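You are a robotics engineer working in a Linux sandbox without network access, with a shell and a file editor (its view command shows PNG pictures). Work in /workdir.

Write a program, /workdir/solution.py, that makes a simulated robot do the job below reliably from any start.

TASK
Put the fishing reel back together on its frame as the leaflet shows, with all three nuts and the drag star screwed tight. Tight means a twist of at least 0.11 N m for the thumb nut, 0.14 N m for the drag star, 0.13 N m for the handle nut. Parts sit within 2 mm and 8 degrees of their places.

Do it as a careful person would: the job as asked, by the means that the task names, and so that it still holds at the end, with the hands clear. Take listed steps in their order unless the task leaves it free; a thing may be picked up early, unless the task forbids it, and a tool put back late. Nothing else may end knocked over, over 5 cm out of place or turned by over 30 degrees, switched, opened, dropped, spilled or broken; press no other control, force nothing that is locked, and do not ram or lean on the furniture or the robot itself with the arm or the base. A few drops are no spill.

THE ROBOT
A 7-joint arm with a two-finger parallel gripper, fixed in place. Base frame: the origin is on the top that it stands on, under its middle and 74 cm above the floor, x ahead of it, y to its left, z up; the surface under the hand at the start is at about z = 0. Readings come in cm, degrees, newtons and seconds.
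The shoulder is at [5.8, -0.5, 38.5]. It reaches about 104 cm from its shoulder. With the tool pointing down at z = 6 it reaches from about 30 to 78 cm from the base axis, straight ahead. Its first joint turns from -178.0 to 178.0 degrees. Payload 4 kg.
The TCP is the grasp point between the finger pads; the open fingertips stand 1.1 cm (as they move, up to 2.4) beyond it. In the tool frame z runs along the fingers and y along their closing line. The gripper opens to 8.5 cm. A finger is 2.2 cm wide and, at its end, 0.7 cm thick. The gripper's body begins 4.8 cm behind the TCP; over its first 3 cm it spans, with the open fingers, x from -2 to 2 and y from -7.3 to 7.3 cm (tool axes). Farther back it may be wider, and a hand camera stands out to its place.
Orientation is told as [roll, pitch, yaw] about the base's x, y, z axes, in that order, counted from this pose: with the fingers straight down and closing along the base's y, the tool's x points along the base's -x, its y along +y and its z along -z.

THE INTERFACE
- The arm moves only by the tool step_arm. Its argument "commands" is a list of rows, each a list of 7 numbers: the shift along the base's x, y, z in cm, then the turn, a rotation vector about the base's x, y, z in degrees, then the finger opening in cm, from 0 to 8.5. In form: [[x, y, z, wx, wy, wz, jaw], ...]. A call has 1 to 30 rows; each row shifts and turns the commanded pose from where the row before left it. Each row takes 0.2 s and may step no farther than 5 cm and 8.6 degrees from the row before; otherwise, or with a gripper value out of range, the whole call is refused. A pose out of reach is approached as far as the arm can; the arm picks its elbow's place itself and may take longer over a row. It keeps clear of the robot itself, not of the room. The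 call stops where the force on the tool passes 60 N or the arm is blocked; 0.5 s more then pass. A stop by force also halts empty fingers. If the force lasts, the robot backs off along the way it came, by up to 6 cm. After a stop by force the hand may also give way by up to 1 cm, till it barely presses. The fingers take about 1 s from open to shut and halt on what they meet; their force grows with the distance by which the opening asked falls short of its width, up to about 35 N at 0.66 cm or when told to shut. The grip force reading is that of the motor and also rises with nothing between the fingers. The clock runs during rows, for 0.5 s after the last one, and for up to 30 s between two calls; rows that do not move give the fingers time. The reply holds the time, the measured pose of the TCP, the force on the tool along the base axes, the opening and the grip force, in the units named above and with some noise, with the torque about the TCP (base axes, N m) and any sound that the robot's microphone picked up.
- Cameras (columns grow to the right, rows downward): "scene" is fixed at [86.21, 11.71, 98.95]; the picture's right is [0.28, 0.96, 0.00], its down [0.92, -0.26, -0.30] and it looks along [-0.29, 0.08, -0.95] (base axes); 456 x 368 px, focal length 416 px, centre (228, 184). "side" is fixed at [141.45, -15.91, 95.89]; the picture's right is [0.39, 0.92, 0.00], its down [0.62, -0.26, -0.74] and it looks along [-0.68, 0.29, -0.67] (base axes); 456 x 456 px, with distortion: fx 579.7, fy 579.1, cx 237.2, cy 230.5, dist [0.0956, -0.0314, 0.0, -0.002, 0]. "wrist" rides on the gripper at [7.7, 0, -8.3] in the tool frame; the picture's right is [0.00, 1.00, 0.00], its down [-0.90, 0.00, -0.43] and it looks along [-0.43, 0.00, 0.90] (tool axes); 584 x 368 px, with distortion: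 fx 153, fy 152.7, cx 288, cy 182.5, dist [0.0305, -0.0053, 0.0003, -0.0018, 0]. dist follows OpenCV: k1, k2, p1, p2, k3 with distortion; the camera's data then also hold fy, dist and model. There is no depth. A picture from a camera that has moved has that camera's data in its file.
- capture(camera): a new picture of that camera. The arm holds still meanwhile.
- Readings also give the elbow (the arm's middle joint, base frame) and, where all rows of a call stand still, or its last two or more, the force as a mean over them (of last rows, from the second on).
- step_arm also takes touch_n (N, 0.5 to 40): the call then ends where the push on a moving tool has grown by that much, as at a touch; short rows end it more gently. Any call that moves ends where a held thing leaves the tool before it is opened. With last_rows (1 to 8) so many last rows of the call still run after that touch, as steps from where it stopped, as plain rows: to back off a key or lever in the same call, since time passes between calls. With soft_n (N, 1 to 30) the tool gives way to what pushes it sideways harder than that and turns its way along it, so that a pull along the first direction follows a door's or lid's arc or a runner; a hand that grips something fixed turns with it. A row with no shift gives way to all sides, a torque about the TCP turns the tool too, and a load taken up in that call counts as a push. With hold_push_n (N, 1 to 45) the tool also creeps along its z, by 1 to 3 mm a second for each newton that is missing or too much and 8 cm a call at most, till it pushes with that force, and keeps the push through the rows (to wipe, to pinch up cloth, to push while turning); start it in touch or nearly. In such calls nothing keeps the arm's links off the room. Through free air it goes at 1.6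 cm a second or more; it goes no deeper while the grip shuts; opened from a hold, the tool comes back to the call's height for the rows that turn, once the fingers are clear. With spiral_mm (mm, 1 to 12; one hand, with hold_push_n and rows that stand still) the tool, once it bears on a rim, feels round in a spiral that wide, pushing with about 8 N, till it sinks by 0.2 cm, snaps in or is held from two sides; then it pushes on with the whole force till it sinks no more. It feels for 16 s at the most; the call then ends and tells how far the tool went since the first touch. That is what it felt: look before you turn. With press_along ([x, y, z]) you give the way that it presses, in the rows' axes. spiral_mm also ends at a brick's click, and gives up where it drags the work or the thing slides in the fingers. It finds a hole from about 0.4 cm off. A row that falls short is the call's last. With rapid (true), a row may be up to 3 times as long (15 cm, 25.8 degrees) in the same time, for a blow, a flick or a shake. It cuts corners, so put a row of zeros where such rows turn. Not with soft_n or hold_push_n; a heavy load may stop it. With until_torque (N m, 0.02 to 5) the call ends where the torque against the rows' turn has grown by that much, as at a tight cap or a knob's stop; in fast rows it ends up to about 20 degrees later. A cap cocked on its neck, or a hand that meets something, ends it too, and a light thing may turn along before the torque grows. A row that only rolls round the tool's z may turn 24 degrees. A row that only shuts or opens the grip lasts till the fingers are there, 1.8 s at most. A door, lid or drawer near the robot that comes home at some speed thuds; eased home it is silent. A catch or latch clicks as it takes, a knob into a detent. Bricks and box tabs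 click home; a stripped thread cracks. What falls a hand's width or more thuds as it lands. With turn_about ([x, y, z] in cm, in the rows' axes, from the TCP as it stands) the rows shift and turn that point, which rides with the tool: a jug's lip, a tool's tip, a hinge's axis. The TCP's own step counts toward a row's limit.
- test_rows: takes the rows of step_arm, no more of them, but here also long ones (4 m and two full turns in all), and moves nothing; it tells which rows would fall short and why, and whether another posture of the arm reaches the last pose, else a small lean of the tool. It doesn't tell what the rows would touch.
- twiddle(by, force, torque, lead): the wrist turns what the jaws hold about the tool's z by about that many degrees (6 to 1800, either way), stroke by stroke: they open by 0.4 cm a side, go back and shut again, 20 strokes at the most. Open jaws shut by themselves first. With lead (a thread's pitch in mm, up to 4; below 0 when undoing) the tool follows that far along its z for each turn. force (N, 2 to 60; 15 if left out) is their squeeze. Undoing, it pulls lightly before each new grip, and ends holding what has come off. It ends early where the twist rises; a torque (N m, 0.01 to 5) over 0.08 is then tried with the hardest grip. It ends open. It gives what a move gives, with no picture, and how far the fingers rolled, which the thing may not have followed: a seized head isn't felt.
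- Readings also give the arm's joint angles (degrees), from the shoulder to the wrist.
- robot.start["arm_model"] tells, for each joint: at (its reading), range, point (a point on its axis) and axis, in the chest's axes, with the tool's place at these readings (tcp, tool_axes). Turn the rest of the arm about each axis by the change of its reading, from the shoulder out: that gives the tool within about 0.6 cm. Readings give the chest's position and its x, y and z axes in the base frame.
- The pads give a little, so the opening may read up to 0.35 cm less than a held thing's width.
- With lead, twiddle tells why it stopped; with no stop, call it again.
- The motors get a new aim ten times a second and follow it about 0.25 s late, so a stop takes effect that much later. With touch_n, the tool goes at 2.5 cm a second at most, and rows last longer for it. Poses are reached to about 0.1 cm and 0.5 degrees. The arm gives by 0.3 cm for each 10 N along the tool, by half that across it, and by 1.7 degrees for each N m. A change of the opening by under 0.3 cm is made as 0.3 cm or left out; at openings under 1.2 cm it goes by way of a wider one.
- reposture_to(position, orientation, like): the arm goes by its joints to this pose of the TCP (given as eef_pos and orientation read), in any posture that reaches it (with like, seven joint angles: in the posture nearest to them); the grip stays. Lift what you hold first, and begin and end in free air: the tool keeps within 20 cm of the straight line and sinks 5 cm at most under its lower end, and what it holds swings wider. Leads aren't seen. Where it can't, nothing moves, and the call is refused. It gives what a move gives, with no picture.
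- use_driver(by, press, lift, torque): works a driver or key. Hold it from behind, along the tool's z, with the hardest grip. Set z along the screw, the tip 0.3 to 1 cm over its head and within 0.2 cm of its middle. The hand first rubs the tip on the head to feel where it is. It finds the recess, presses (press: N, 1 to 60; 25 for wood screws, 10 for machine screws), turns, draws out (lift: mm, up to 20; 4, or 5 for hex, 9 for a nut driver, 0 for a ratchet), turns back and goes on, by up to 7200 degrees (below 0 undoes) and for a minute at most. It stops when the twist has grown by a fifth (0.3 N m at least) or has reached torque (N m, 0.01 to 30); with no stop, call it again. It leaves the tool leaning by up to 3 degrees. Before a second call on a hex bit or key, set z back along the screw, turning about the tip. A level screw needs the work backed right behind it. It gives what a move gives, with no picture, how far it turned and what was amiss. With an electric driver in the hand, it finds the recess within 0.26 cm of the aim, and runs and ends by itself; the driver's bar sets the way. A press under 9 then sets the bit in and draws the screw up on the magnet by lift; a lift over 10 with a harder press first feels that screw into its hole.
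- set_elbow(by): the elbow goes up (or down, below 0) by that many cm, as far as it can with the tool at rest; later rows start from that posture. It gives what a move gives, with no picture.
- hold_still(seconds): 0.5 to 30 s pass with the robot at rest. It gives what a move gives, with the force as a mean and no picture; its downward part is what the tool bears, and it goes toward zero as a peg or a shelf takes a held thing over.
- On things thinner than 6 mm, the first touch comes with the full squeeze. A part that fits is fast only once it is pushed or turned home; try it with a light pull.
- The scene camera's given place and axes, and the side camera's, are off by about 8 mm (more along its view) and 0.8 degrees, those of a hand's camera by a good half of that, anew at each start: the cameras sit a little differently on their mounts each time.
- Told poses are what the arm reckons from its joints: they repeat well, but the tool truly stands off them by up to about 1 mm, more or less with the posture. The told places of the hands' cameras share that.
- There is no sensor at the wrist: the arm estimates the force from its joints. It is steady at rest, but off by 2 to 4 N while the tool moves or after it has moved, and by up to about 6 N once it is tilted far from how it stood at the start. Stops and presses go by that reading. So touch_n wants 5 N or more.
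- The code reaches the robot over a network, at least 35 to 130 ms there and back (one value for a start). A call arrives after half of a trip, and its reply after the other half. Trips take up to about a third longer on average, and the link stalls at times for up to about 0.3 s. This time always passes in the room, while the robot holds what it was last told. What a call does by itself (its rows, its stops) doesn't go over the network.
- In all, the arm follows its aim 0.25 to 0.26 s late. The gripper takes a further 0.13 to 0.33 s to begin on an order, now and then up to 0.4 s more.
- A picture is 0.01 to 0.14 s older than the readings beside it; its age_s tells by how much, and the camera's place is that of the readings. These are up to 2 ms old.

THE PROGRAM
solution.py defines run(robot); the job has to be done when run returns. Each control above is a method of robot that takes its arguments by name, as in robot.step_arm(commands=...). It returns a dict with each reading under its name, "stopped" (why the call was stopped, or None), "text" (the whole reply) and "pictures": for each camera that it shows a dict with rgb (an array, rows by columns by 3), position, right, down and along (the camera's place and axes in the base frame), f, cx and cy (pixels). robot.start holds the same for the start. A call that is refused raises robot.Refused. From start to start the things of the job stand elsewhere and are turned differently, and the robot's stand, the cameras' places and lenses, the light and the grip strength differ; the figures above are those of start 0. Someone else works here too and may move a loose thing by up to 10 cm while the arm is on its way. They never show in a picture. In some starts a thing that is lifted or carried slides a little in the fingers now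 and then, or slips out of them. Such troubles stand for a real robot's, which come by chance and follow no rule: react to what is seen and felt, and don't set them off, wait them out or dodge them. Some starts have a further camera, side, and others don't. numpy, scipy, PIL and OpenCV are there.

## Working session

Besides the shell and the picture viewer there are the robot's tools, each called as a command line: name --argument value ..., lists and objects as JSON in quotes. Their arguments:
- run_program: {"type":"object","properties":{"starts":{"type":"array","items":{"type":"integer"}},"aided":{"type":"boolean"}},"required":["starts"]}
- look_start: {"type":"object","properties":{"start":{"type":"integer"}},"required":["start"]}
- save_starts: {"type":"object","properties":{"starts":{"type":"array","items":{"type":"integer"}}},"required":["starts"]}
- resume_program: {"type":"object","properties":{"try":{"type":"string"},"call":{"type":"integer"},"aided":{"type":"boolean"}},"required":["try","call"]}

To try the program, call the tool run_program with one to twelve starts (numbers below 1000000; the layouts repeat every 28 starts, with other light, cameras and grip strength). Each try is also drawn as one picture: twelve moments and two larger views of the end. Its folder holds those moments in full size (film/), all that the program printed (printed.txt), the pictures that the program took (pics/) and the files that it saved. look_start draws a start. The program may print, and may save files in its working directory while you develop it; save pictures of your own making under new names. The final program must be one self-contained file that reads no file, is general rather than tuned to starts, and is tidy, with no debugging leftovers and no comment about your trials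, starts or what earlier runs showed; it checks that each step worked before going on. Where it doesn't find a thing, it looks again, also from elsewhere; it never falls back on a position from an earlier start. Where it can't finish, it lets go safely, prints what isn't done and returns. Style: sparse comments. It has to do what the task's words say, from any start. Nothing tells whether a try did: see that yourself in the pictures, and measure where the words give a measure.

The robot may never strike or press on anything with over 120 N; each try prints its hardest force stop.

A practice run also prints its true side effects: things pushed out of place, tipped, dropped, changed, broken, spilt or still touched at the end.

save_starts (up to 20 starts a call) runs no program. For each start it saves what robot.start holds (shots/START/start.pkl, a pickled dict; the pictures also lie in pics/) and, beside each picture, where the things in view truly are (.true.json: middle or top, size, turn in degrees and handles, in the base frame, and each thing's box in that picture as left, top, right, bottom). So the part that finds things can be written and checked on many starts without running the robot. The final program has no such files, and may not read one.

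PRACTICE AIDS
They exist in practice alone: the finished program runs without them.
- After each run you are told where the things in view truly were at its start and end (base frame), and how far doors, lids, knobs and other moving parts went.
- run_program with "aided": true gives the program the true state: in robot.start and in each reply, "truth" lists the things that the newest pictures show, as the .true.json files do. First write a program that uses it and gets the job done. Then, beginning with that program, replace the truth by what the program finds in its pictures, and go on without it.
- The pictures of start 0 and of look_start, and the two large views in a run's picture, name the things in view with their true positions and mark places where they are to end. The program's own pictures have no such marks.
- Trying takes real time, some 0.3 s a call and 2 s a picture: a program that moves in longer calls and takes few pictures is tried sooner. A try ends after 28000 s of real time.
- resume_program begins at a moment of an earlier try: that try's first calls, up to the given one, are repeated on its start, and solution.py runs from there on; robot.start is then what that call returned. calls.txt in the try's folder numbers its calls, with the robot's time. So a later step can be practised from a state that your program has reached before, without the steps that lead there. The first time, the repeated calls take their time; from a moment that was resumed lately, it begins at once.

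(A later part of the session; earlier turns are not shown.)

```bash
cd /workdir; cat src/c_arm.py; cat dev/m_drag.py dev/devtail.py dev/m_main.py dev/mkresume.py
```

```text
# ---------------------------------------------------------------- the arm

CAMERA = np.array([7.7, 0., -8.3])
TOUCH = 8.
HIGHEST_SWING = 78      # beyond this turn of the first joint the upper arm nears the stand's pole
STAND = Kind('stand', [Solid(rectangle(21, 34.5, 1.5, 4.75), 7, 10, DARK), rod(11, 0, 7, DARK),
                       rod(4.8, 10, 30, DARK, 6), rod(3.2, 10, 70, DARK, -5.5, 17.5)], 10.)
STAND.cloud = np.vstack([STAND.cloud, *itertools.product(np.arange(-3, 12, 1.5), np.arange(-12, 22, 1.5), (7, 10))])


def hand_boxes(opening):
    """The hand as boxes in tool axes, each a low and a high corner; the two pads come first."""
    tip, half = fingertip(opening), opening / 2
    pad = np.array([(-1.1, half, tip - 3.75), (1.1, half + .75, tip)])
    link = np.array([(-1.8, half + .1, tip - 7.2), (1.8, half + 3.2, tip - 3.7)])
    return np.array([
        pad, np.sort(pad * [1, -1, 1], 0), link, np.sort(link * [1, -1, 1], 0),
        [(-2, -7.3, -9), (2, 7.3, -4.8)], [(-4.4, -4.4, -31), (4.4, 4.4, -7.8)],
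        [(-6.2, -2.2, -12), (10, 2.2, -7.4)], [(0, -4.8, -17), (8.5, 4.8, -12)]])


def corners(box):
    return np.array(list(itertools.product(*np.transpose(box))))


def segment_gap(points, a, b):
    share = np.clip((points - a) @ (b - a) / np.dot(b - a, b - a), 0, 1)
    return np.linalg.norm(points - a - share[:, None] * (b - a), axis=1).min()


@dataclass
class Load:
    """What the hand holds: its pose in the tool's axes as reckoned and as first seen, its box, its width,
    and how far it could slide down without leaving the fingers."""
    held: np.ndarray
    seen: np.ndarray
    box: np.ndarray
    width: float
    slack: float


def box_gap(boxes, where, points):
    local = (points - where[:3, 3]) @ where[:3, :3]
    local = local[(abs(local[:, :2]) < 16).all(1) & (local[:, 2] < 16), None]
    outside = np.maximum(boxes[:, 0] - local, local - boxes[:, 1])
    return (np.linalg.norm(np.maximum(outside, 0), axis=2) + np.minimum(outside.max(2), 0)).min(initial=9.)


def lowest(boxes, where):
    return where[2, 3] + np.minimum(boxes[:, 0] * where[2, :3], boxes[:, 1] * where[2, :3]).sum(1).min()


class Arm:
    def __init__(self, robot):
        self.robot = robot
        model = robot.start['arm_model']
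        points = np.array(model['point']) + robot.start['chest position']
        tcp = np.array(model['tcp']) + robot.start['chest position']
        self.shoulder = np.r_[points[0, :2], points[1, 2]]
        self.links = np.linalg.norm(np.diff([points[1], points[3], points[5], tcp], axis=0), axis=1)
        self.limits = np.array(model['range'], float) + [4, -4]
        self.obstacles = STAND.cloud
        self.floor = 0.
        self.load = None
        self.note(robot.start)
        self.aim, self.jaw = self.tool, min(self.width, 8.5)

    def note(self, reply):
        self.reply = reply
        axes = Rotation.from_euler('xyz', reply['orientation'], degrees=True).as_matrix() @ TOOL_DOWN
        self.tool = pose(reply['eef_pos'], axes)
        self.joints = np.array(reply['joint angles'], float)
        self.width = reply['gripper_width']
        if self.load and (abs(self.width - self.load.width) > .6 or 'left the tool' in (reply['stopped'] or '')):
            self.load, self.aim = None, self.tool
            raise Slip(self.tool[:3, 3])
        return reply

    def bearing(self, place):
        return heading(place[:2] - self.shoulder[:2])

    def reach(self, place):
        return np.linalg.norm(place[:2] - self.shoulder[:2])

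    def skeleton(self, joints):
        """The elbow, the wrist and the tool's pose at these joint angles."""
        upper = rz(joints[0]) @ ry(joints[1])
        fore = upper @ rz(-joints[2]) @ ry(joints[3])
        axes = fore @ rz(-joints[4]) @ ry(joints[5]) @ rz(180 - joints[6])
        elbow = self.shoulder + self.links[0] * upper[:, 2]
        wrist = elbow + self.links[1] * fore[:, 2]
        return elbow, wrist, pose(wrist + self.links[2] * axes[:, 2], axes)

    def solve(self, goal, strict=True):
        """Joint angles for a tool pose, the elbow as high as the pole allows; None if out of reach."""
        upper_arm, forearm, hand = self.links
        span = goal[:3, 3] - hand * goal[:3, 2] - self.shoulder
        length = np.linalg.norm(span)
        if not 26 < length < upper_arm + forearm - .7:
            return None
        along = span / length
        above = UP - along[2] * along
        above /= np.linalg.norm(above)
        lean = np.arccos((upper_arm ** 2 + length ** 2 - forearm ** 2) / (2 * upper_arm * length))
        for swivel in range(0, 75, 4):
            arm = np.cos(lean) * along + np.sin(lean) * spin(along * swivel) @ above
            first = heading(span) + wrap(heading(arm) - heading(span), 180)
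            if first <= HIGHEST_SWING:
                break
        second = np.degrees(np.arctan2(arm @ rz(first)[:, 0], arm[2]))
        upper = rz(first) @ ry(second)
        fore = (span - upper_arm * arm) @ upper / forearm
        third, fourth = -heading(fore), np.degrees(np.arccos(np.clip(fore[2], -1, 1)))
        rest = (upper @ rz(-third) @ ry(fourth)).T @ goal[:3, :3]
        fifth = -wrap(heading(rest[:, 2]), 180)
        rest = rz(fifth) @ rest
        sixth = np.degrees(np.arctan2(rest[0, 2], rest[2, 2]))
        seventh = wrap(180 - heading((ry(-sixth) @ rest)[:, 0]))
        joints = np.array([first, second, third, fourth, fifth, sixth, seventh])
        fits = (joints > self.limits[:, 0]).all() and (joints < self.limits[:, 1]).all()
        fits = fits and first <= HIGHEST_SWING and (abs(sixth) > 10 or abs(fifth) < 20)
        return joints if fits or not strict else None

    def continued(self, joints, tool):
        """The joint angles that these turn into as the tool goes straight to a pose nearby."""
        usual = self.solve(tool, strict=False)
        wrist_over = usual * (1, 1, 1, 1, 1, -1, 1) + (0, 0, 0, 0, 180, 0, 180)
        return joints + min(wrap(usual - joints), wrap(wrist_over - joints), key=np.linalg.norm)

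    def clearance(self, tool, opening=None, load=None, obstacles=None, elbow=None, sag=False):
        """The least gap between the table or the obstacles and the hand, what it holds and the forearm."""
        boxes = hand_boxes(self.jaw if opening is None else opening)
        points = self.obstacles if obstacles is None else obstacles
        gaps = [box_gap(boxes, tool, points), lowest(boxes[2:], tool)]
        if self.floor:
            gaps.append(lowest(boxes, tool) - self.floor)
        if load:
            for where in (tool @ load.held, raised(tool @ load.held, -sag * load.slack)):
                gaps += [box_gap(load.box[None], where, points), lowest(load.box[None], where)]
        if elbow is not None:
            wrist = tool[:3, 3] - self.links[2] * tool[:3, 2]
            gaps += [segment_gap(points, wrist, elbow) - 6, wrist[2] - 6]
        return min(gaps)

    def free(self, tool, margin, strict=True, **hand):
        joints = self.solve(tool, strict)
        return joints is not None and self.clearance(tool, elbow=self.skeleton(joints)[0], **hand) >= margin

    def rows(self, start, goal, pace):
        shift, turn = goal[:3, 3] - start[:3, 3], spin_of(goal[:3, :3] @ start[:3, :3].T)
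        count = max(1, int(np.ceil(max(np.linalg.norm(shift) / pace, np.linalg.norm(turn) / 8))))
        return [[*map(float, np.r_[shift, turn] / count), float(self.jaw)] for _ in range(count)]

    def send(self, rows, goal, **options):
        """Runs the rows and tells whether they came to their end."""
        for first in range(0, len(rows), 30):
            if self.note(self.robot.step_arm(commands=rows[first:first + 30], **options))['stopped']:
                self.aim = self.tool
                return False
        self.aim = goal
        return True

    def move(self, goal, pace=4., **options):
        if not self.send(self.rows(self.aim, goal, pace), goal, **options) and distance(self.tool, goal) > 1:
            raise Trouble('the arm was stopped on its way')

    def touch(self, goal, pace):
        """Moves toward the goal till the hand, or what it holds, meets something."""
        self.send(self.rows(self.aim, goal, pace), goal, touch_n=TOUCH)

    def approach(self, goal):
        """Feels its way to a pose and tells whether it got there; a stop may be a mere jolt of the force reading."""
        for _ in range(3):
            self.touch(goal, 1.)
            if distance(self.tool, goal) < .35:
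                return True
        return False

    def settle(self, goal, pace=2.):
        """Moves to the goal and takes out what the readings still differ by."""
        self.move(goal, pace)
        for _ in range(3):
            rise = goal[2, 3] - self.tool[2, 3]
            there = apart(goal, self.tool) < .03 and abs(rise) < .06 and turn_between(goal, self.tool) < .35
            if there or np.linalg.norm(self.reply['force']) > 2 * TOUCH:
                break
            self.aim = self.tool
            self.move(goal)

    def grip(self, opening):
        self.jaw = float(np.clip(opening, 0, 8.5))
        self.note(self.robot.step_arm(commands=[[0, 0, 0, 0, 0, 0, self.jaw]]))
        return self.width

    def feel_round(self, width):
        """Presses down and feels round for a hole."""
        self.note(self.robot.step_arm(commands=[[0, 0, 0, 0, 0, 0, self.jaw]] * 3, hold_push_n=10, spiral_mm=width,
                                      press_along=[0, 0, -1]))
        self.aim = self.tool

    def wiggle(self):
        """Circles and rocks the tool a little while it presses down."""
        phase = np.linspace(0, 4 * np.pi, 29)
        swell = np.minimum(1, np.minimum(phase, phase[::-1]) / 2.5)[:, None]
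        waves = np.cos(phase[:, None] * (1, 1, 0, 1.5, 1.5, 1.5) - np.radians((0, 90, 0, 0, 90, 90)))
        steps = np.diff(swell * waves * (.25, .25, 0, 1.7, 1.7, 1.2), axis=0).tolist()
        self.note(self.robot.step_arm(commands=[step + [self.jaw] for step in steps], hold_push_n=7,
                                      press_along=[0, 0, -1]))
        self.aim = self.tool

    def twiddle(self, by, torque, lead):
        """Turns a nut; tells how far the fingers rolled and the twist at which they stopped."""
        reply = self.note(self.robot.twiddle(by=by, torque=torque, lead=lead))
        self.aim, self.jaw, stop = self.tool, self.width, reply['stopped'] or ''
        slipping = re.search(r'about ([\d.]+) N m', stop)
        return float(reply['fingers rolled']), float(slipping[1]) if slipping else torque * ('torque asked' in stop)

    def sweep(self, start, end):
        count = int(abs(end - start).max() / 3) + 2
        return [self.skeleton(start + share * (end - start)) for share in np.linspace(0, 1, count)]

    def ray(self, tool, way, margin, hand):
        """Every third centimetre of the straight line along which the tool goes that way unhindered."""
        spots = ((length, shifted(tool, way * length)) for length in range(1, 33))
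        return list(itertools.takewhile(lambda pair: self.free(pair[1], margin, strict=False, **hand), spots))[2::3]

    def exits(self, tool, joints, hand):
        """Poses in free air straight above or behind this one, or else beside it, with their joint angles."""
        margin = min(self.clearance(tool, **hand) - .3, .5)
        usual = [UP] if slant(tool) < 8 else [UP, -tool[:3, 2], rz(heading(-tool[:3, 2])) @ (.97, 0, .24)]
        for ways, least in ((usual, margin), (level(circle(.9, corners=8), .44), max(margin, .1))):
            spots = [(0, tool)] + [pair for way in ways for pair in self.ray(tool, way, least, hand)]
            found = [(length, spot, self.continued(joints, spot) if length else joints)
                     for length, spot in spots if self.clearance(spot, sag=True, **hand) >= 1.5]
            if found:
                break
        return found

    def route(self, goal, hand):
        """How far and where to go straight out, and the postures to swing through from there."""
        if (posture := self.solve(goal)) is None:
            raise Trouble('a pose is out of reach')
        ways = itertools.product(self.exits(self.aim, self.joints, hand), self.exits(goal, posture, hand))
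        ways = sorted(ways, key=lambda pair: pair[0][0] + 2 * pair[1][0])
        for detour in (False, True):
            for (length, out, start), (_, into, end) in ways:
                legs = [(into, end)]
                if detour:
                    bearing = (self.bearing(out[:3, 3]) + self.bearing(into[:3, 3])) / 2
                    via = pose(self.shoulder + rz(bearing) @ (45, 0, 0), pointing(bearing))
                    legs.insert(0, (via, self.solve(via, strict=False)))
                postures = [start] + [joints for _, joints in legs]
                if all(self.clearance(tool, elbow=elbow, sag=True, **hand) >= 1.5
                       for a, b in zip(postures, postures[1:]) for elbow, _, tool in self.sweep(a, b)):
                    return length, out, legs
        raise Trouble('no clear way for the arm')

    def reposture(self, goal, joints):
        angles = Rotation.from_matrix(goal[:3, :3] @ TOOL_DOWN).as_euler('xyz', degrees=True)
        self.note(self.robot.reposture_to(position=goal[:3, 3].tolist(), orientation=angles.tolist(),
                                          like=joints.tolist()))
        self.aim = self.tool if self.reply['stopped'] else goal
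        if distance(self.tool, goal) > 1:
            self.move(raised(self.tool, 3), 1.)
            raise Trouble('the arm fell short of its goal')

    def swing(self, goal, joints, splits=3):
        """Goes by the joints to a posture, in legs so short that the arm takes no other way than this."""
        path = np.array([tool[:3, 3] for _, _, tool in self.sweep(self.joints, joints)])
        line = np.linspace(path[0], path[-1], len(path))
        if not splits or np.linalg.norm(path - line, axis=1).max() < 14 and line[:, 2].min() - path[:, 2].min() < 3.5:
            with suppress(self.robot.Refused):
                return self.reposture(goal, joints)
        if not splits:
            raise Trouble('the arm found no way to its goal')
        middle = (self.joints + joints) / 2
        self.swing(self.skeleton(middle)[2], middle, splits - 1)
        self.swing(goal, joints, splits - 1)

    def travel(self, goal):
        """Goes through free air to a pose, round what is known to be in the way."""
        for _ in range(8):
            length, out, legs = self.route(goal, dict(opening=min(self.width, 8.5), load=self.load))
            if not length:
                break
            self.move(out)
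        else:
            raise Trouble('no clear way for the arm')
        for spot, joints in legs:
            self.swing(spot, joints)
        if not np.allclose(goal, self.aim):
            self.move(goal, **dict(touch_n=TOUCH) if self.load else {})


SAVED = {'chest position': [0.0, -0.01, 38.48], 'arm_model': {'at': [17.78, 29.72, -23.13, 81.17, 11.86, 71.53, 138.11], 'range': [[-175.0, 175.0], [-126.0, 126.0], [-175.0, 175.0], [2.0, 145.0], [-175.0, 175.0], [-117.0, 117.0], [-175.0, 175.0]], 'point': [[6.0, 0.0, -12.83], [6.16, -0.51, 0.0], [16.29, 2.07, 18.27], [25.83, 5.74, 36.67], [40.15, 19.45, 30.18], [47.61, 26.17, 26.82], [47.6, 26.18, 10.08]], 'axis': [[0.0, 0.0, 1.0], [-0.3054, 0.9522, 0.0], [-0.472, -0.1514, -0.8685], [-0.6057, 0.7715, 0.1947], [-0.7054, -0.6339, 0.3172], [-0.6684, 0.7438, -0.0002], [0.0002, 0.0004, 1.0]], 'slides': [False, False, False, False, False, False, False], 'tcp': [47.59, 26.18, -4.13], 'tool_axes': [[-1.0, -0.001, 0.0002], [-0.001, 1.0, -0.0004], [-0.0002, -0.0004, -1.0]]}}
EXTRA = {k: np.array(v) for k, v in {'lens': [[-0.0007592258029786753, -0.9024565817752015, -0.430780154587928, 7.599970971257328], [0.9999995183587007, -0.0009531049841569986, 0.00023425041217970077, 0.023264480349958205], [-0.0006219795386688265, -0.4307797692574574, 0.9024568707367377, -8.309999999999995], [0.0, 0.0, 0.0, 1.0]], 'mount': [0.2365978434183073, -0.26426376018325476, 0.41733451348717837, 0.004824462907673604, 0.6970444802114603, 0.0800737963367916], 'frame': [[0.7069241997425576, -0.7072893154985055, 0.0, 50.23899040009259], [0.7072893154985055, 0.7069241997425576, 0.0, -0.6580198441403371], [0.0, 0.0, 1.0, 0.0], [0.0, 0.0, 0.0, 1.0]], 'leaflet': [[0.6016088147118935, -0.7987908575221367, 0.0, 34.67599662568264], [0.7987908575221366, 0.6016088147118935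, 0.0, 25.076649859931585], [0.0, 0.0, 1.0, 0.0], [0.0, 0.0, 0.0, 1.0]]}.items()}
def resumed(robot):
    reply = robot.step_arm(commands=[[0, 0, 0, 0, 0, 0, JAW]])
    robot.start = {**reply, **SAVED}
    job = Job.__new__(Job); job.robot, job.arm = robot, Arm(robot)
    job.things = [Thing(kind) for kind in [seat.kind for seat in SEATS] + list(HOLDERS)]; job.spots = []
    for k, v in EXTRA.items(): setattr(job, k, v)
    return job

JAW = 3.1
def T(name):
    t = [t for t in _TRUTH if t['name'] == name]
    return (np.round(t[0]['centre'], 2), round(t[0]['yaw'], 1), t[0].get('tilt')) if t else None
def dev_main(robot):
    job = resumed(robot)
    for thing, seat in zip(job.things, SEATS):
        thing.pose, thing.fitted = job.frame @ pose(seat.place), True
    handle, nut = job.things[10:12]; seat = SEATS[-1]
    def show(what):
        job.picture(); log('>>', what, 'handle', T('paddle handle'), 'nut', T('handle nut'), 'star', T('drag star'), 'frame', heading(job.frame[:3, 0]))
    job.gauge(handle); show('begin')
    job.embrace(nut); job.screw(nut, seat, -240, 4 * seat.tight); show('slack')
    job.crank(handle, -job.gauge(handle)); show('cranked'); job.gauge(handle); show('cranked, gauged')
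    job.embrace(nut); show('embraced')
    for k in range(9):
        job.screw(nut, seat, 30, 1.6 * seat.tight); show(f'step {k}')
    for k in range(3):
        job.screw(nut, seat, 40, 2.5 * seat.tight); show(f'nip {k}')
    job.arm.move(raised(job.arm.aim, 4), 1.); e = job.gauge(handle); show('tight')
    job.embrace(nut); job.screw(nut, seat, -240, 4 * seat.tight); show('slack')
    job.crank(handle, -job.gauge(handle) + 10); show('cranked to +10')
    job.complete(nut, seat); job.gauge(handle); show('tight')
    job.withdraw(nut)

# ======== development harness (not part of the final program)
import pickle as _pk, time as _tm, traceback as _tb
np.set_printoptions(precision=2, suppress=True, linewidth=200)
_LOG = open('log.txt', 'w'); _T0 = _tm.time(); _REC = []; _NOW = [0., 0]; _TRUTH = []
def log(*a):
    print(f'[{_NOW[0]:.0f}s #{_NOW[1]} p{len(_REC)} r{_tm.time()-_T0:.0f}]', *[round(float(x), 3) if isinstance(x, (float, np.floating)) else x for x in a], file=_LOG, flush=True)
def tag(*a):
    if _REC: _REC[-1].setdefault('tags', []).append(a)
_SKIP = ('t:','eef_pos','orientation','force','wrist_torque','gripper_w','grip_force','joint','elbow','chest')
class Proxy:
    def __init__(s, robot):
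        s._r = robot; s.start = robot.start; s.Refused = robot.Refused; s.last = robot.start
        _TRUTH[:] = robot.start.get('truth', [])
    def __getattr__(s, name):
        f = getattr(s._r, name)
        def call(**k):
            try: r = f(**k)
            except s._r.Refused as e:
                log('   .', name, 'REFUSED', str(e)[:200]); raise
            _NOW[1] += 1
            if 't' in r: _NOW[0] = r['t']
            if name == 'capture':
                p = dict(r['pictures'][k['camera']]); p['rgb'] = cv2.imencode('.png', p['rgb'])[1]
                _REC.append(dict(pic=p, truth=r.get('truth'), width=s.last['gripper_width'], call=_NOW[1], joints=s.last['joint angles']))
                _TRUTH[:] = r.get('truth') or []
            elif 'eef_pos' in r:
                s.last = r
                if name == 'twiddle' and not hasattr(Proxy, 'told'): Proxy.told = 1; log('KEYS', list(r))
                t = [l for l in r['text'].split('\n') if not l.startswith(_SKIP)]
                o = {a: b for a, b in k.items() if a not in ('commands', 'position', 'orientation', 'like')}
                log('   .', name[:4], len(k.get('commands', ())), o or '', 'p', r['eef_pos'], 'o', r['orientation'], 'F', r['force'], 'w', r['gripper_width'], 'g', r['grip_force'], 'q', [round(x) for x in r['joint angles']], t or '')
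            return r
        return call
def run(robot):
    try: dev_main(Proxy(robot))
    except Exception:
        log(_tb.format_exc()); print('EXC', _tb.format_exc()[-300:])
    finally:
        _pk.dump(dict(rec=_REC, start={k: v for k, v in robot.start.items()}, extra=globals().get('EXTRA')), open('rec.pkl', 'wb'))

EXTRA = {}
_ff = Job.find_frame
def _find_frame(job):
    views = _ff(job); EXTRA.update(lens=job.lens, mount=job.mount, frame=job.frame, leaflet=job.leaflet); return views
Job.find_frame = _find_frame
def dev_main(robot):
    real_run(robot)
import pickle,sys,base64,numpy as np
d=pickle.load(open(f'/workdir/runs/{sys.argv[1]}/rec.pkl','rb'))
def plain(v): return v.tolist() if isinstance(v,np.ndarray) else v
s={k:v for k,v in d['start'].items() if k in ('arm_model','chest position')}
x={k:plain(v) for k,v in d['extra'].items() if k in('lens','mount','frame','leaflet')}
print(f'''
SAVED = {s!r}
EXTRA = {{k: np.array(v) for k, v in {x!r}.items()}}
def resumed(robot):
    reply = robot.step_arm(commands=[[0, 0, 0, 0, 0, 0, JAW]])
    robot.start = {{**reply, **SAVED}}
    job = Job.__new__(Job); job.robot, job.arm = robot, Arm(robot)
    job.things = [Thing(kind) for kind in [seat.kind for seat in SEATS] + list(HOLDERS)]; job.spots = []
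    for k, v in EXTRA.items(): setattr(job, k, v)
    return job
''')
```

```bash
cd /workdir; ls runs | tail -40; ls runs/033*; cat runs/033*/printed.txt | tail -60; cat runs/033*/log.txt | tail -80
```

```text
029_start204
029_start206
029_start207
030_start208
030_start209
030_start210
030_start211
030_start212
030_start213
030_start214
030_start215
030_start216
030_start217
030_start218
030_start219
031_start220
031_start221
031_start222
031_start223
031_start224
031_start225
031_start226
031_start227
031_start228
031_start229
031_start230
031_start231
032_start221
032_start227
032_start228
032_start232
032_start233
032_start234
032_start235
032_start236
032_start237
032_start238
032_start239
032_start240
033_start234
calls.txt
film
film.png
log.txt
pics
printed.txt
rec.pkl
solution.py
[1859s #124 p26 r4874]    . step 1  p [52.21, -2.52, 24.32] o [0.0, -0.1, 17.3] F [0.4, -2.0, 0.4] w 3.12 g 0.0 q [27, 37, 48, 99, -32, 59, -130] 
[1866s #125 p26 r4883]    . repo 0  p [44.37, -2.11, 20.58] o [-0.1, -0.2, 176.9] F [0.5, -3.5, 1.2] w 3.12 g 0.1 q [-3, 27, 0, 115, 0, 39, 1] 
[1868s #127 p27 r4887]    . repo 0  p [43.89, -11.12, 20.61] o [-0.2, -0.2, 176.8] F [-0.6, -1.7, -0.1] w 3.12 g 0.1 q [-16, 28, 1, 113, -1, 40, 14] 
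[1871s #129 p28 r4890]    . repo 0  p [44.91, 6.87, 20.59] o [0.0, -0.1, 176.9] F [0.0, -2.6, 0.8] w 3.12 g 0.1 q [10, 28, 0, 113, 0, 40, -13] 
[1871s #130 p29 r4896] HANDLE [ 0.04 -0.04 -0.17] -10.616 3
[1871s #131 p30 r4900] >> tight handle (array([52.2, -2.6, 15.5]), 34.0, 0) nut (array([52.1, -2.6, 15.3]), 56.0, 0) star (array([52.1, -2.6, 13.5]), -60.0, 0) frame 45.015
[1874s #132 p30 r4901]    . step 1  p [44.91, 6.83, 20.57] o [-0.1, -0.2, 176.8] F [0.0, -2.6, 0.8] w 3.12 g 0.0 q [10, 28, 0, 113, 0, 40, -12] ['mean force: [-0.04, -2.55, 0.86]']
[1875s #133 p30 r4902]    . step 1  p [44.86, 6.83, 23.66] o [-0.1, 0.0, 176.9] F [1.4, -0.4, -0.1] w 3.12 g 0.1 q [10, 24, 0, 111, 0, 45, -12] 
[1877s #134 p30 r4904]    . repo 0  p [52.2, -2.67, 21.79] o [0.2, 0.0, 179.8] F [0.5, -2.7, -0.4] w 3.12 g 0.0 q [-3, 33, 1, 99, 0, 48, 3] 
[1878s #135 p30 r4905]    . step 1  p [52.19, -2.62, 19.85] o [0.1, 0.0, 179.9] F [-1.9, -0.7, 0.4] w 3.12 g 0.0 q [-3, 35, 0, 100, 0, 45, 3] 
[1878s #136 p30 r4906]    . step 1  p [52.21, -2.53, 19.84] o [0.1, 0.0, 179.9] F [-1.2, -1.1, 1.3] w 3.12 g 0.1 q [-3, 35, 0, 100, 0, 45, 3] 
[1879s #137 p30 r4907]    . step 1  p [52.14, -2.61, 19.81] o [0.1, 0.0, -179.6] F [1.5, -2.2, 1.3] w 3.12 g 0.0 q [-3, 35, 0, 100, 0, 45, 4] 
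[1880s #138 p30 r4908]    . step 1  p [52.16, -2.6, 19.82] o [-0.3, 0.3, 179.9] F [-0.5, -0.7, 1.0] w 3.12 g 0.0 q [-4, 35, 0, 100, -1, 44, 4] 
[1882s #139 p30 r4910]    . step 3 {'touch_n': 8.0} p [52.14, -2.58, 17.34] o [-0.3, 0.2, 179.9] F [-0.2, -2.2, 1.9] w 3.12 g 0.1 q [-4, 37, 0, 102, -1, 41, 4] 
[1882s #140 p30 r4911]    . step 1  p [52.16, -2.58, 17.38] o [-0.3, 0.3, 179.9] F [0.1, -2.2, 1.6] w 3.12 g 0.0 q [-4, 37, 0, 102, -1, 41, 4] 
[1883s #141 p30 r4912]    . step 1  p [52.16, -2.57, 17.25] o [-0.2, -0.4, 179.9] F [-0.4, -1.0, 2.0] w 3.12 g 0.0 q [-3, 38, 0, 101, 0, 42, 4] 
[1884s #142 p30 r4912]    . step 1  p [52.14, -2.59, 17.38] o [0.1, 0.0, 179.9] F [-1.1, -1.0, 0.9] w 3.12 g 0.1 q [-3, 37, 0, 102, 0, 41, 4] 
[1919s #143 p30 r5071]    . twid 0 {'by': -240, 'torque': 0.52, 'lead': -1} p [52.1, -2.53, 17.46] o [0.6, 0.0, -120.9] F [0.2, -0.2, 1.0] w 3.15 g 0.1 q [-15, 38, -17, 102, 17, 42, 48] ['mean force: [0.24, -0.22, 0.97]', 'fingers rolled: -240.0', 'strokes: 4']
[1919s #143 p30 r5071] twiddled handle nut 14.486 -240.0 0.0
[1919s #144 p31 r5072] >> slack handle (array([52.1, -2.7, 15.5]), -80.0, 0) nut (array([52.1, -2.6, 15.4]), -58.0, 0) star (array([52.1, -2.6, 13.5]), -175.0, 0) frame 45.015
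[1920s #145 p31 r5074]    . step 1  p [52.07, -2.54, 20.54] o [0.7, 0.0, -120.9] F [0.0, -0.9, -1.6] w 3.15 g 0.1 q [-16, 35, -19, 100, 15, 46, 49] 
[1926s #146 p31 r5080]    . repo 0  p [45.81, 1.63, 20.6] o [0.0, -0.2, 147.0] F [0.1, -1.5, 1.7] w 3.15 g 0.0 q [2, 28, 1, 112, -1, 40, -34] 
[1927s #148 p32 r5082]    . repo 0  p [40.82, -5.91, 20.63] o [-0.1, -0.2, 147.0] F [-1.4, -0.7, 0.4] w 3.15 g 0.1 q [-10, 24, 1, 120, -1, 36, -22] 
[1930s #150 p33 r5086]    . repo 0  p [50.77, 9.18, 20.56] o [0.1, -0.2, 147.0] F [-0.8, -2.8, 0.1] w 3.15 g 0.0 q [12, 34, 1, 101, -1, 46, -43] 
[1930s #151 p34 r5090] HANDLE [-0.09  0.01 -0.12] 55.369 3
[1933s #152 p34 r5094]    . step 1  p [50.75, 9.13, 20.58] o [0.0, -0.2, 147.0] F [-0.4, -3.1, 0.0] w 2.76 g 0.1 q [12, 34, 1, 101, -1, 46, -43] ['mean force: [-0.41, -3.06, 0.06]']
[1934s #153 p34 r5095]    . step 1  p [50.7, 9.11, 23.62] o [0.0, -0.1, 147.0] F [-0.2, -2.2, -0.1] w 2.76 g 0.0 q [12, 31, 2, 99, -1, 50, -43] 
[1937s #154 p34 r5098]    . repo 0  p [51.24, 1.99, 21.49] o [0.3, 0.0, 100.4] F [-0.5, 0.7, -0.5] w 2.76 g 0.1 q [3, 32, 1, 101, -1, 47, -81] 
[1938s #155 p34 r5099]    . step 1  p [51.18, 2.02, 19.52] o [0.0, 0.0, 100.5] F [-1.8, -2.2, 0.3] w 2.76 g 0.1 q [3, 34, 1, 103, -1, 43, -81] 
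[1938s #156 p34 r5099]    . step 1  p [51.31, 2.06, 19.55] o [-0.2, 0.0, 100.5] F [0.0, -3.0, 0.6] w 2.76 g 0.0 q [3, 34, 1, 102, -1, 43, -81] 
[1939s #157 p34 r5100]    . step 1  p [51.25, 1.99, 19.51] o [0.1, 0.2, 100.1] F [1.4, -2.0, 0.0] w 2.76 g 0.1 q [4, 34, 2, 102, -1, 44, -82] 
[1940s #158 p34 r5101]    . step 1  p [51.24, 2.08, 19.62] o [0.1, -0.4, 100.5] F [0.5, -1.2, 0.4] w 2.76 g 0.0 q [3, 34, 1, 102, -1, 44, -81] 
[1942s #159 p34 r5102]    . step 3 {'touch_n': 8.0} p [51.19, 2.04, 17.06] o [0.2, -0.3, 100.5] F [-0.3, -1.2, 1.6] w 2.76 g 0.0 q [3, 37, 1, 103, -2, 40, -80] 
[1943s #160 p34 r5109]    . step 1  p [51.18, 2.05, 17.06] o [0.2, -0.3, 100.5] F [-0.4, -1.1, 1.8] w 1.83 g 37.1 q [3, 37, 1, 103, -2, 40, -80] ['mean force: [-0.38, -1.15, 1.78]']
[1944s #161 p34 r5117]    . step 2 {'touch_n': 8.0} p [51.8, 2.11, 17.08] o [0.2, -0.3, 93.0] F [-2.7, -2.1, 1.8] w 1.83 g 36.8 q [5, 37, 3, 102, -4, 41, -86] 
[1945s #162 p34 r5126]    . step 2 {'touch_n': 8.0} p [52.43, 2.11, 17.09] o [0.2, -0.3, 85.1] F [-4.7, -1.8, -0.1] w 1.83 g 36.7 q [6, 38, 6, 101, -6, 42, -92] 
[1946s #163 p34 r5136]    . step 2 {'touch_n': 8.0} p [53.03, 2.04, 17.05] o [0.2, -0.3, 77.8] F [-4.9, -2.1, 2.3] w 1.83 g 36.6 q [7, 38, 8, 100, -8, 42, -98] 
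[1947s #164 p34 r5143]    . step 2 {'touch_n': 8.0} p [53.64, 1.87, 17.07] o [0.2, -0.3, 70.0] F [-3.9, 1.2, -1.1] w 1.83 g 36.9 q [8, 39, 10, 99, -10, 43, -103] 
[1948s #165 p34 r5152]    . step 2 {'touch_n': 8.0} p [54.2, 1.62, 17.06] o [0.2, -0.3, 62.4] F [-4.2, -0.4, 2.4] w 1.83 g 36.9 q [10, 40, 12, 98, -12, 44, -109] 
[1949s #166 p34 r5161]    . step 2 {'touch_n': 8.0} p [54.76, 1.3, 17.06] o [0.2, -0.2, 54.8] F [-3.7, -0.1, 1.0] w 1.83 g 36.7 q [10, 40, 15, 97, -14, 45, -114] 
[1950s #167 p34 r5168]    . step 1  p [54.82, 1.26, 17.07] o [0.2, -0.2, 54.8] F [-0.6, -1.7, 1.3] w 2.85 g 0.0 q [10, 40, 15, 96, -14, 45, -114] ['mean force: [-1.83, -0.99, 0.68]']
[1950s #168 p35 r5169] >> cranked to +10 handle (array([52. , -2.6, 15.5]), -126.0, 0) nut (array([52.1, -2.6, 15.4]), -103.0, 0) star (array([52.1, -2.6, 13.5]), 139.0, 0) frame 45.015
[1952s #169 p35 r5171]    . step 1  p [54.82, 1.26, 17.09] o [0.2, -0.2, 54.8] F [-0.5, -1.7, 1.2] w 3.15 g 0.1 q [10, 40, 15, 96, -14, 45, -114] ['mean force: [-0.52, -1.71, 1.22]']
[1953s #170 p35 r5172]    . step 1  p [54.82, 1.29, 20.12] o [0.2, -0.3, 54.8] F [0.4, -1.3, -0.5] w 3.15 g 0.1 q [11, 38, 16, 95, -13, 49, -115] 
[1954s #171 p35 r5173]    . step 1  p [54.77, 1.26, 23.14] o [0.2, -0.3, 54.8] F [-0.2, -1.7, 2.0] w 3.15 g 0.1 q [12, 35, 16, 94, -12, 53, -116] 
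[1955s #172 p35 r5176]    . repo 0  p [52.2, -2.63, 21.93] o [0.2, 0.1, 60.0] F [0.4, -2.4, 0.3] w 3.15 g 0.1 q [-3, 33, 0, 99, 0, 49, -116] 
[1956s #173 p35 r5177]    . step 1  p [52.21, -2.57, 19.9] o [0.3, 0.2, 60.0] F [0.0, -3.0, -0.2] w 3.15 g 0.0 q [-3, 35, 0, 100, 0, 46, -116] 
[1957s #174 p35 r5178]    . step 1  p [52.18, -2.57, 19.89] o [-0.2, -0.3, 60.0] F [-1.1, -0.4, 0.6] w 3.15 g 0.0 q [-3, 35, 0, 101, 0, 44, -116] 
[1958s #175 p35 r5179]    . step 1  p [52.11, -2.64, 19.91] o [-0.2, 0.2, 60.0] F [-0.5, -1.8, 0.4] w 3.15 g 0.1 q [-3, 35, 1, 100, 0, 45, -117] 
[1958s #176 p35 r5180]    . step 1  p [52.15, -2.58, 19.89] o [0.2, -0.2, 60.0] F [-0.8, -3.4, 0.6] w 3.15 g 0.0 q [-3, 35, 0, 100, -1, 45, -116] 
[1960s #177 p35 r5182]    . step 3 {'touch_n': 8.0} p [52.2, -2.57, 17.36] o [0.1, -0.1, 60.0] F [-1.6, -1.3, 1.6] w 3.15 g 0.1 q [-3, 37, 1, 101, -1, 41, -116] 
[1961s #178 p35 r5182]    . step 1  p [52.2, -2.56, 17.4] o [0.1, -0.1, 60.0] F [-1.8, -1.3, 1.5] w 3.15 g 0.0 q [-3, 37, 1, 101, -1, 41, -116] 
[1962s #179 p35 r5183]    . step 1  p [52.2, -2.57, 17.4] o [0.1, -0.1, 60.0] F [-1.7, -1.3, 1.5] w 3.15 g 0.1 q [-3, 37, 1, 101, -1, 41, -116] 
[1962s #180 p35 r5184]    . step 1  p [52.13, -2.65, 17.39] o [0.1, -0.1, 60.0] F [0.1, -2.4, 1.3] w 3.15 g 0.0 q [-3, 37, 1, 101, -1, 41, -116] 
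[1963s #181 p35 r5185]    . step 1  p [52.21, -2.57, 17.38] o [-0.2, 0.3, 60.0] F [-0.7, -2.2, 0.3] w 3.15 g 0.1 q [-2, 37, 1, 102, 0, 41, -116] 
[1994s #182 p35 r5342]    . twid 0 {'by': 720, 'torque': 0.20800000000000002, 'lead': 1} p [52.11, -2.6, 17.29] o [0.4, 0.3, 96.3] F [-1.2, -1.0, -0.1] w 3.15 g 0.1 q [3, 38, 9, 102, -7, 42, -74] ['mean force: [-1.13, -0.98, 0.04]', 'fingers rolled: 139.0', 'strokes: 4', 'stopped: the twist at the wrist rose to the torque asked for']
[1994s #182 p35 r5342] twiddled handle nut 14.448 139.0 0.208
[1995s #183 p35 r5343]    . step 1  p [52.15, -2.55, 17.44] o [0.0, -0.1, 96.4] F [0.0, -2.1, 0.5] w 3.15 g 0.0 q [2, 37, 8, 102, -8, 42, -73] 
[1996s #184 p35 r5344]    . step 1  p [52.16, -2.66, 17.26] o [0.1, -0.1, 96.3] F [-1.3, -2.3, 1.2] w 3.15 g 0.1 q [2, 38, 8, 102, -8, 42, -73] 
[1996s #185 p35 r5344]    . step 1  p [52.24, -2.59, 17.41] o [0.0, -0.1, 96.3] F [-1.3, -2.0, 1.1] w 3.15 g 0.1 q [2, 37, 8, 102, -8, 42, -73] 
[1997s #186 p35 r5345]    . step 1  p [52.13, -2.55, 17.38] o [-0.4, 0.2, 96.3] F [-0.6, -0.8, 1.7] w 3.15 g 0.1 q [2, 37, 9, 102, -8, 41, -74] 
[2011s #187 p35 r5428]    . twid 0 {'by': 40, 'torque': 0.325, 'lead': 1} p [52.08, -2.58, 17.39] o [-0.2, 0.2, 82.6] F [0.5, -1.6, 1.0] w 3.15 g 0.1 q [6, 37, 13, 102, -12, 42, -84] ['mean force: [0.57, -1.53, 0.95]', 'fingers rolled: 27.0', 'strokes: 2', 'stopped: the twist at the wrist rose to the torque asked for']
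[2011s #187 p35 r5428] twiddled handle nut 14.44 27.0 0.325
[2012s #188 p35 r5429]    . step 1  p [52.15, -2.63, 17.38] o [-0.1, 0.2, 82.6] F [0.2, -0.8, 0.9] w 3.15 g 0.1 q [6, 38, 13, 102, -12, 42, -83] 
[2013s #189 p35 r5430]    . step 1  p [52.21, -2.56, 17.28] o [0.3, -0.1, 82.6] F [-0.2, -1.5, 1.9] w 3.15 g 0.1 q [5, 38, 13, 101, -12, 42, -83] 
[2014s #190 p35 r5431]    . step 1  p [52.15, -2.58, 17.43] o [-0.4, -0.3, 82.6] F [-0.2, -1.4, 1.2] w 3.15 g 0.0 q [5, 37, 13, 102, -12, 42, -83] 
[2014s #191 p35 r5431]    . step 1  p [52.13, -2.56, 17.31] o [-0.1, 0.2, 82.6] F [-0.1, -1.0, 1.4] w 3.15 g 0.2 q [6, 38, 13, 102, -12, 42, -84] 
[2028s #192 p35 r5504]    . twid 0 {'by': 40, 'torque': 0.325, 'lead': 1} p [52.09, -2.52, 17.29] o [0.0, 0.2, 53.0] F [0.9, -2.6, 2.1] w 3.12 g 0.1 q [11, 38, 22, 102, -20, 43, -106] ['mean force: [1.01, -2.59, 2.08]', 'fingers rolled: 21.0', 'strokes: 2', 'stopped: the twist at the wrist rose to the torque asked for']
[2028s #192 p35 r5504] twiddled handle nut 14.434 21.0 0.325
[2029s #193 p35 r5505]    . step 1  p [52.17, -2.58, 17.4] o [0.0, 0.2, 53.0] F [-0.5, -2.0, -0.2] w 3.12 g 0.1 q [11, 38, 22, 102, -20, 44, -106] 
[2041s #194 p35 r5547]    . twid 0 {'by': 40, 'torque': 0.325, 'lead': 1} p [52.07, -2.58, 17.36] o [0.1, 0.2, 50.9] F [1.2, -1.8, 1.0] w 3.12 g 0.1 q [12, 39, 23, 102, -20, 44, -108] ['mean force: [1.15, -1.97, 0.97]', 'fingers rolled: 1.0', 'strokes: 2', 'stopped: the twist at the wrist rose to the torque asked for']
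[2041s #194 p35 r5547] twiddled handle nut 14.434 1.0 0.325
[2042s #195 p35 r5549]    . step 4  p [52.09, -2.54, 21.37] o [0.1, 0.2, 51.0] F [-0.9, -1.8, 0.0] w 3.12 g 0.0 q [13, 35, 25, 100, -18, 50, -109] 
[2049s #196 p35 r5555]    . repo 0  p [44.42, -2.2, 20.59] o [-0.1, -0.1, 176.5] F [0.4, -0.2, 0.5] w 3.12 g 0.1 q [-3, 27, 0, 115, 0, 39, 0] 
[2051s #198 p36 r5557]    . repo 0  p [43.85, -11.27, 20.57] o [-0.2, -0.1, 176.4] F [0.3, 0.0, -0.1] w 3.12 g 0.1 q [-17, 28, 0, 113, 0, 40, 14] 
[2053s #200 p37 r5561]    . repo 0  p [44.91, 6.79, 20.59] o [0.0, -0.1, 176.5] F [0.6, -2.2, 0.4] w 3.12 g 0.1 q [10, 28, 0, 113, 0, 40, -13] 
[2053s #201 p38 r5564] HANDLE [ 0.05 -0.04 -0.15] -10.328 3
[2053s #202 p39 r5568] >> tight handle (array([52.2, -2.6, 15.5]), 35.0, 0) nut (array([52.1, -2.6, 15.3]), 55.0, 0) star (array([52.1, -2.6, 13.5]), -60.0, 0) frame 45.015
[2057s #203 p39 r5570]    . step 1  p [44.92, 6.76, 20.59] o [-0.1, -0.1, 177.0] F [0.3, -1.7, -0.1] w 4.11 g 0.2 q [10, 28, 0, 113, 0, 40, -12] ['mean force: [0.35, -1.76, -0.05]']
[2058s #204 p39 r5572]    . step 5  p [44.89, 6.77, 30.02] o [-0.1, 0.0, 177.0] F [0.9, -0.9, 0.6] w 4.11 g 0.0 q [10, 18, 0, 105, 0, 56, -13] 
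```

```bash
cd /workdir; for d in runs/03[0-2]_* runs/029* runs/02[5-7]*; do [ -f $d/log.txt ] && echo "$d: $(grep -E 'HANDLE|twiddled (handle nut|drag star)' $d/log.txt | sed -E 's/^\[[^]]*\] //' | awk '/HANDLE/{printf "H%s ", $(NF-1)} /drag star/{printf "s(%s,%s) ", $(NF-1), $NF} /handle nut/{printf "n(%s,%s) ", $(NF-1), $NF}' | sed 's/\.0,/,/g; s/0.20800000000000002/.21/g; s/0.208/.21/g; s/0.224/.22/g; s/0.325/.33/g')"; done | cut -c1-330
```

```text
runs/030_start208: s(720,0.0) s(346,.22) s(2,0.35) s(1,0.35) s(1,0.35) H-0.189 n(720,0.0) n(720,0.0) n(720,0.0) n(2,.21) n(17,.33) n(22,.33) n(2,.33) H-0.728 
runs/030_start209: s(720,0.0) s(342,.22) s(1,0.35) s(0,0.35) s(1,0.35) H0.318 H0.859 n(720,0.0) n(720,0.0) n(687,.21) n(40,0.0) n(40,0.0) n(40,0.0) H-0.08 
runs/030_start210: s(720,0.0) s(353,.22) s(2,0.35) s(0,0.35) s(0,0.35) H-0.184 H-0.236 n(720,0.0) n(720,0.0) n(702,.21) n(40,0.0) n(40,0.0) n(40,0.0) H-0.688 
runs/030_start211: s(720,0.0) s(352,.22) s(2,0.35) s(1,0.35) s(0,0.35) H0.315 n(720,0.0) n(720,0.0) n(720,0.0) n(2,.21) n(40,0.0) n(40,0.0) n(40,0.0) H-0.044 
runs/030_start212: s(720,0.0) s(332,.22) s(1,0.35) s(1,0.35) s(2,0.35) H-0.033 n(720,0.0) n(720,0.0) n(688,.21) n(17,.33) n(40,0.0) n(40,0.0) H-2.236 
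runs/030_start213: s(720,0.0) s(322,.22) s(2,0.35) s(1,0.35) s(0,0.35) H-0.086 n(720,0.0) n(720,0.0) n(696,.21) n(17,.33) n(2,.33) n(2,.33) H-0.884 
runs/030_start214: s(720,0.0) s(342,.22) s(1,0.35) s(1,0.35) s(1,0.35) H-0.315 H-0.43 n(720,0.0) n(720,0.0) n(687,.21) n(27,.33) n(2,.33) n(1,.33) H-1.257 
runs/030_start215: s(720,0.0) s(346,.22) s(1,0.35) s(1,0.35) s(1,0.35) H0.196 n(720,0.0) n(720,0.0) n(682,.21) n(40,0.0) n(22,.33) n(2,.33) H-0.423 
runs/030_start216: s(720,0.0) s(332,.22) s(2,0.35) s(0,0.35) s(1,0.35) H-0.219 H0.167 n(720,0.0) n(720,0.0) n(684,.21) n(40,0.0) n(2,.33) n(1,.33) H-0.601 
runs/030_start217: s(720,0.0) s(330,.22) s(2,0.35) s(1,0.35) s(1,0.35) H0.284 n(720,0.0) n(720,0.0) n(691,.21) n(40,0.0) n(40,0.0) n(40,0.0) H-0.171 
runs/030_start218: s(720,0.0) s(342,.22) s(1,0.35) s(1,0.35) s(1,0.35) H-0.56 n(720,0.0) n(720,0.0) n(685,.21) n(40,0.0) n(2,.33) n(2,.33) H-1.297 
runs/030_start219: s(720,0.0) s(342,.22) s(2,0.35) s(1,0.35) s(1,0.35) H-0.082 n(720,0.0) n(720,0.0) n(682,.21) n(17,.33) n(2,.33) n(2,.33) H-0.857 
runs/031_start220: s(720,0.0) s(341,.22) s(2,0.35) s(1,0.35) s(1,0.35) H0.226 H-0.151 n(720,0.0) n(720,0.0) n(686,.21) n(17,.33) n(1,.33) n(2,.33) H-4.476 
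runs/031_start221: 
runs/031_start222: s(720,0.0) s(332,.22) s(1,0.35) s(0,0.35) s(1,0.35) H0.268 n(720,0.0) n(720,0.0) n(680,.21) n(40,0.0) n(40,0.0) n(40,0.0) H-0.483 
runs/031_start223: s(720,0.0) s(342,.22) s(1,0.35) s(1,0.35) s(1,0.35) H0.146 H0.538 n(720,0.0) n(720,0.0) n(680,.21) n(40,0.0) n(11,.33) n(1,.33) H-0.216 
runs/031_start224: s(720,0.0) s(346,.22) s(2,0.35) s(1,0.35) s(0,0.35) H0.038 n(720,0.0) n(720,0.0) n(684,.21) n(17,.33) n(2,.33) n(2,.33) H-0.881 
runs/031_start225: s(720,0.0) s(351,.22) s(1,0.35) s(0,0.35) s(1,0.35) H0.4 n(720,0.0) n(720,0.0) n(702,.21) n(40,0.0) n(40,0.0) n(40,0.0) H-0.02 
runs/031_start226: s(720,0.0) s(352,.22) s(1,0.35) s(1,0.35) s(0,0.35) H0.153 H0.643 n(720,0.0) n(720,0.0) n(683,.21) n(17,.33) n(2,.33) n(1,.33) H-0.097 
runs/031_start227: 
runs/031_start228: 
runs/031_start229: s(720,0.0) s(342,.22) s(2,0.35) s(0,0.35) s(1,0.35) H0.237 H0.338 n(720,0.0) n(720,0.0) n(720,0.0) n(2,.21) n(29,.33) n(2,.33) n(1,.33) H-0.259 
runs/031_start230: s(720,0.0) s(336,.22) s(1,0.35) s(1,0.35) s(0,0.35) H0.292 H0.678 n(720,0.0) n(720,0.0) n(707,.21) n(40,0.0) n(40,0.0) n(40,0.0) H0.14 
runs/031_start231: s(720,0.0) s(346,.22) s(1,0.35) s(0,0.35) s(1,0.35) H0.108 H0.032 n(720,0.0) n(720,0.0) n(697,.21) n(40,0.0) n(40,0.0) n(40,0.0) H-0.337 
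runs/032_start221: s(720,0.0) s(342,.22) s(2,0.35) s(1,0.35) s(1,0.35) H-0.231 H0.671 n(720,0.0) n(720,0.0) n(701,.21) n(17,.33) n(2,.33) n(2,.33) H0.155 
runs/032_start227: s(720,0.0) s(351,.22) s(1,0.35) s(1,0.35) s(1,0.35) H0.207 H0.334 n(720,0.0) n(720,0.0) n(701,.21) n(40,0.0) n(2,.33) n(2,.33) H0.113 
runs/032_start228: s(720,0.0) s(352,.22) s(1,0.35) s(1,0.35) s(0,0.35) H-0.111 n(720,0.0) n(720,0.0) n(682,.21) n(17,.33) n(2,.33) n(1,.33) H-0.814 
runs/032_start232: s(720,0.0) s(342,.22) s(1,0.35) s(1,0.35) s(1,0.35) H0.088 n(720,0.0) n(720,0.0) n(690,.21) n(40,0.0) n(40,0.0) n(40,0.0) H-0.083 
runs/032_start233: s(720,0.0) s(341,.22) s(1,0.35) s(0,0.35) s(1,0.35) H0.189 n(720,0.0) n(720,0.0) n(684,.21) n(40,0.0) n(1,.33) n(2,.33) H-0.333 
runs/032_start234: s(720,0.0) s(352,.22) s(2,0.35) s(1,0.35) s(1,0.35) H-0.69 H0.182 n(720,0.0) n(720,0.0) n(720,0.0) n(2,.21) n(1,.33) n(1,.33) n(2,.33) H-11.087 n(-240,0.0) H77.941 n(172,.21) n(1,.33) n(1,.33) n(1,.33) H-10.694 n(-240,0.0) H56.429 n(172,.21) n(1,.33) n(1,.33) n(21,.33) H-10.429 n(-240,0.0) H25.799 n(172,.21) n
runs/032_start235: s(720,0.0) s(352,.22) s(1,0.35) s(0,0.35) s(0,0.35) H0.019 n(720,0.0) n(720,0.0) n(690,.21) n(40,0.0) n(40,0.0) n(40,0.0) H0.097 
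runs/032_start236: s(720,0.0) s(346,.22) s(1,0.35) s(1,0.35) s(0,0.35) H-0.038 H-0.052 n(720,0.0) n(720,0.0) n(687,.21) n(40,0.0) n(40,0.0) n(40,0.0) H-0.589 
runs/032_start237: s(720,0.0) s(393,.22) s(2,0.35) s(1,0.35) s(0,0.35) H0.003 H-0.583 n(720,0.0) n(720,0.0) n(720,0.0) n(18,.21) n(40,0.0) n(40,0.0) n(40,0.0) H-0.818 
runs/032_start238: s(720,0.0) s(322,.22) s(1,0.35) s(1,0.35) s(1,0.35) H-0.024 n(720,0.0) n(720,0.0) n(720,0.0) n(2,.21) n(17,.33) n(2,.33) n(22,.33) H-1.457 
runs/032_start239: s(720,0.0) s(352,.22) s(1,0.35) s(1,0.35) s(0,0.35) H-0.177 n(720,0.0) n(720,0.0) n(687,.21) n(40,0.0) n(21,.33) n(2,.33) H-1.036 
runs/032_start240: s(720,0.0) s(332,.22) s(2,0.35) s(2,0.35) s(0,0.35) H-0.471 n(720,0.0) n(720,0.0) n(683,.21) n(40,0.0) n(40,0.0) n(40,0.0) H-0.955 
runs/029_start196: s(720,0.0) s(346,.22) s(1,0.35) s(1,0.35) s(1,0.35) n(720,0.0) n(720,0.0) n(684,.21) n(17,.33) n(2,.33) n(2,.33) HHANDLE 
runs/029_start199: s(720,0.0) s(352,.22) s(2,0.35) s(1,0.35) s(1,0.35) 
runs/029_start203: s(720,0.0) s(346,.22) s(2,0.35) s(0,0.35) s(1,0.35) n(720,0.0) n(720,0.0) n(720,0.0) n(2,.21) n(40,0.0) n(40,0.0) n(40,0.0) HHANDLE 
runs/029_start204: s(720,0.0) s(342,.22) s(1,0.35) s(0,0.35) s(1,0.35) n(720,0.0) n(720,0.0) n(701,.21) n(40,0.0) n(40,0.0) n(40,0.0) HHANDLE 
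runs/029_start206: s(720,0.0) s(352,.22) s(2,0.35) s(1,0.35) s(1,0.35) n(720,0.0) n(720,0.0) n(682,.21) n(11,.33) n(1,.33) n(2,.33) HHANDLE 
runs/029_start207: s(720,0.0) s(351,.22) s(1,0.35) s(1,0.35) s(1,0.35) n(720,0.0) n(720,0.0) n(684,.21) n(1,.33) n(2,.33) n(2,.33) HHANDLE 
runs/025_start110: HHANDLE n(1880,0.0) n(2133,.21) HHANDLE n(1893,0.0) n(2136,.21) HHANDLE n(1896,0.0) n(2119,.21) HHANDLE n(1879,0.0) n(2102,.21) n(2142,0.0) n(2182,0.0) n(2222,0.0) HHANDLE n(1982,0.0) HHANDLE HHANDLE n(2205,.21) HHANDLE n(1965,0.0) n(2162,.21) HHANDLE n(1922,0.0) n(2145,.21) HHANDLE n(2185,0.0) n(2225,0.0) n(2
runs/026_start28: s(620,0.0) s(10,0.0) s(720,0.0) s(720,0.0) s(720,0.0) s(720,0.0) s(720,0.0) s(720,0.0) s(720,0.0) s(720,0.0) s(720,0.0) s(720,0.0) 
runs/026_start30: 
runs/026_start32: s(720,0.0) s(356,.22) s(1,0.35) s(0,0.35) s(1,0.35) 
runs/026_start34: 
runs/026_start36: 
runs/026_start38: 
runs/026_start40: s(720,0.0) s(341,.22) s(1,0.35) s(1,0.35) s(1,0.35) 
runs/026_start42: s(0,0.0) s(70,0.0) s(410,0.0) s(720,0.0) s(720,0.0) s(720,0.0) s(720,0.0) s(720,0.0) s(720,0.0) s(720,0.0) s(720,0.0) s(720,0.0) s(720,0.0) 
runs/026_start44: 
runs/026_start46: 
runs/027_start29: 
runs/027_start31: s(720,0.0) s(352,.22) s(0,0.35) s(1,0.35) s(1,0.35) 
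runs/027_start33: 
runs/027_start35: s(720,0.0) s(322,.22) s(1,0.35) s(0,0.35) s(1,0.35) 
runs/027_start37: s(720,0.0) s(352,.22) s(2,0.35) s(0,0.35) s(0,0.35) 
runs/027_start39: 
runs/027_start41: s(720,0.0) s(323,.22) s(2,0.35) s(2,0.35) s(1,0.35) 
runs/027_start43: s(720,0.0) s(322,.22) s(2,0.35) s(2,0.35) s(1,0.35) 
```

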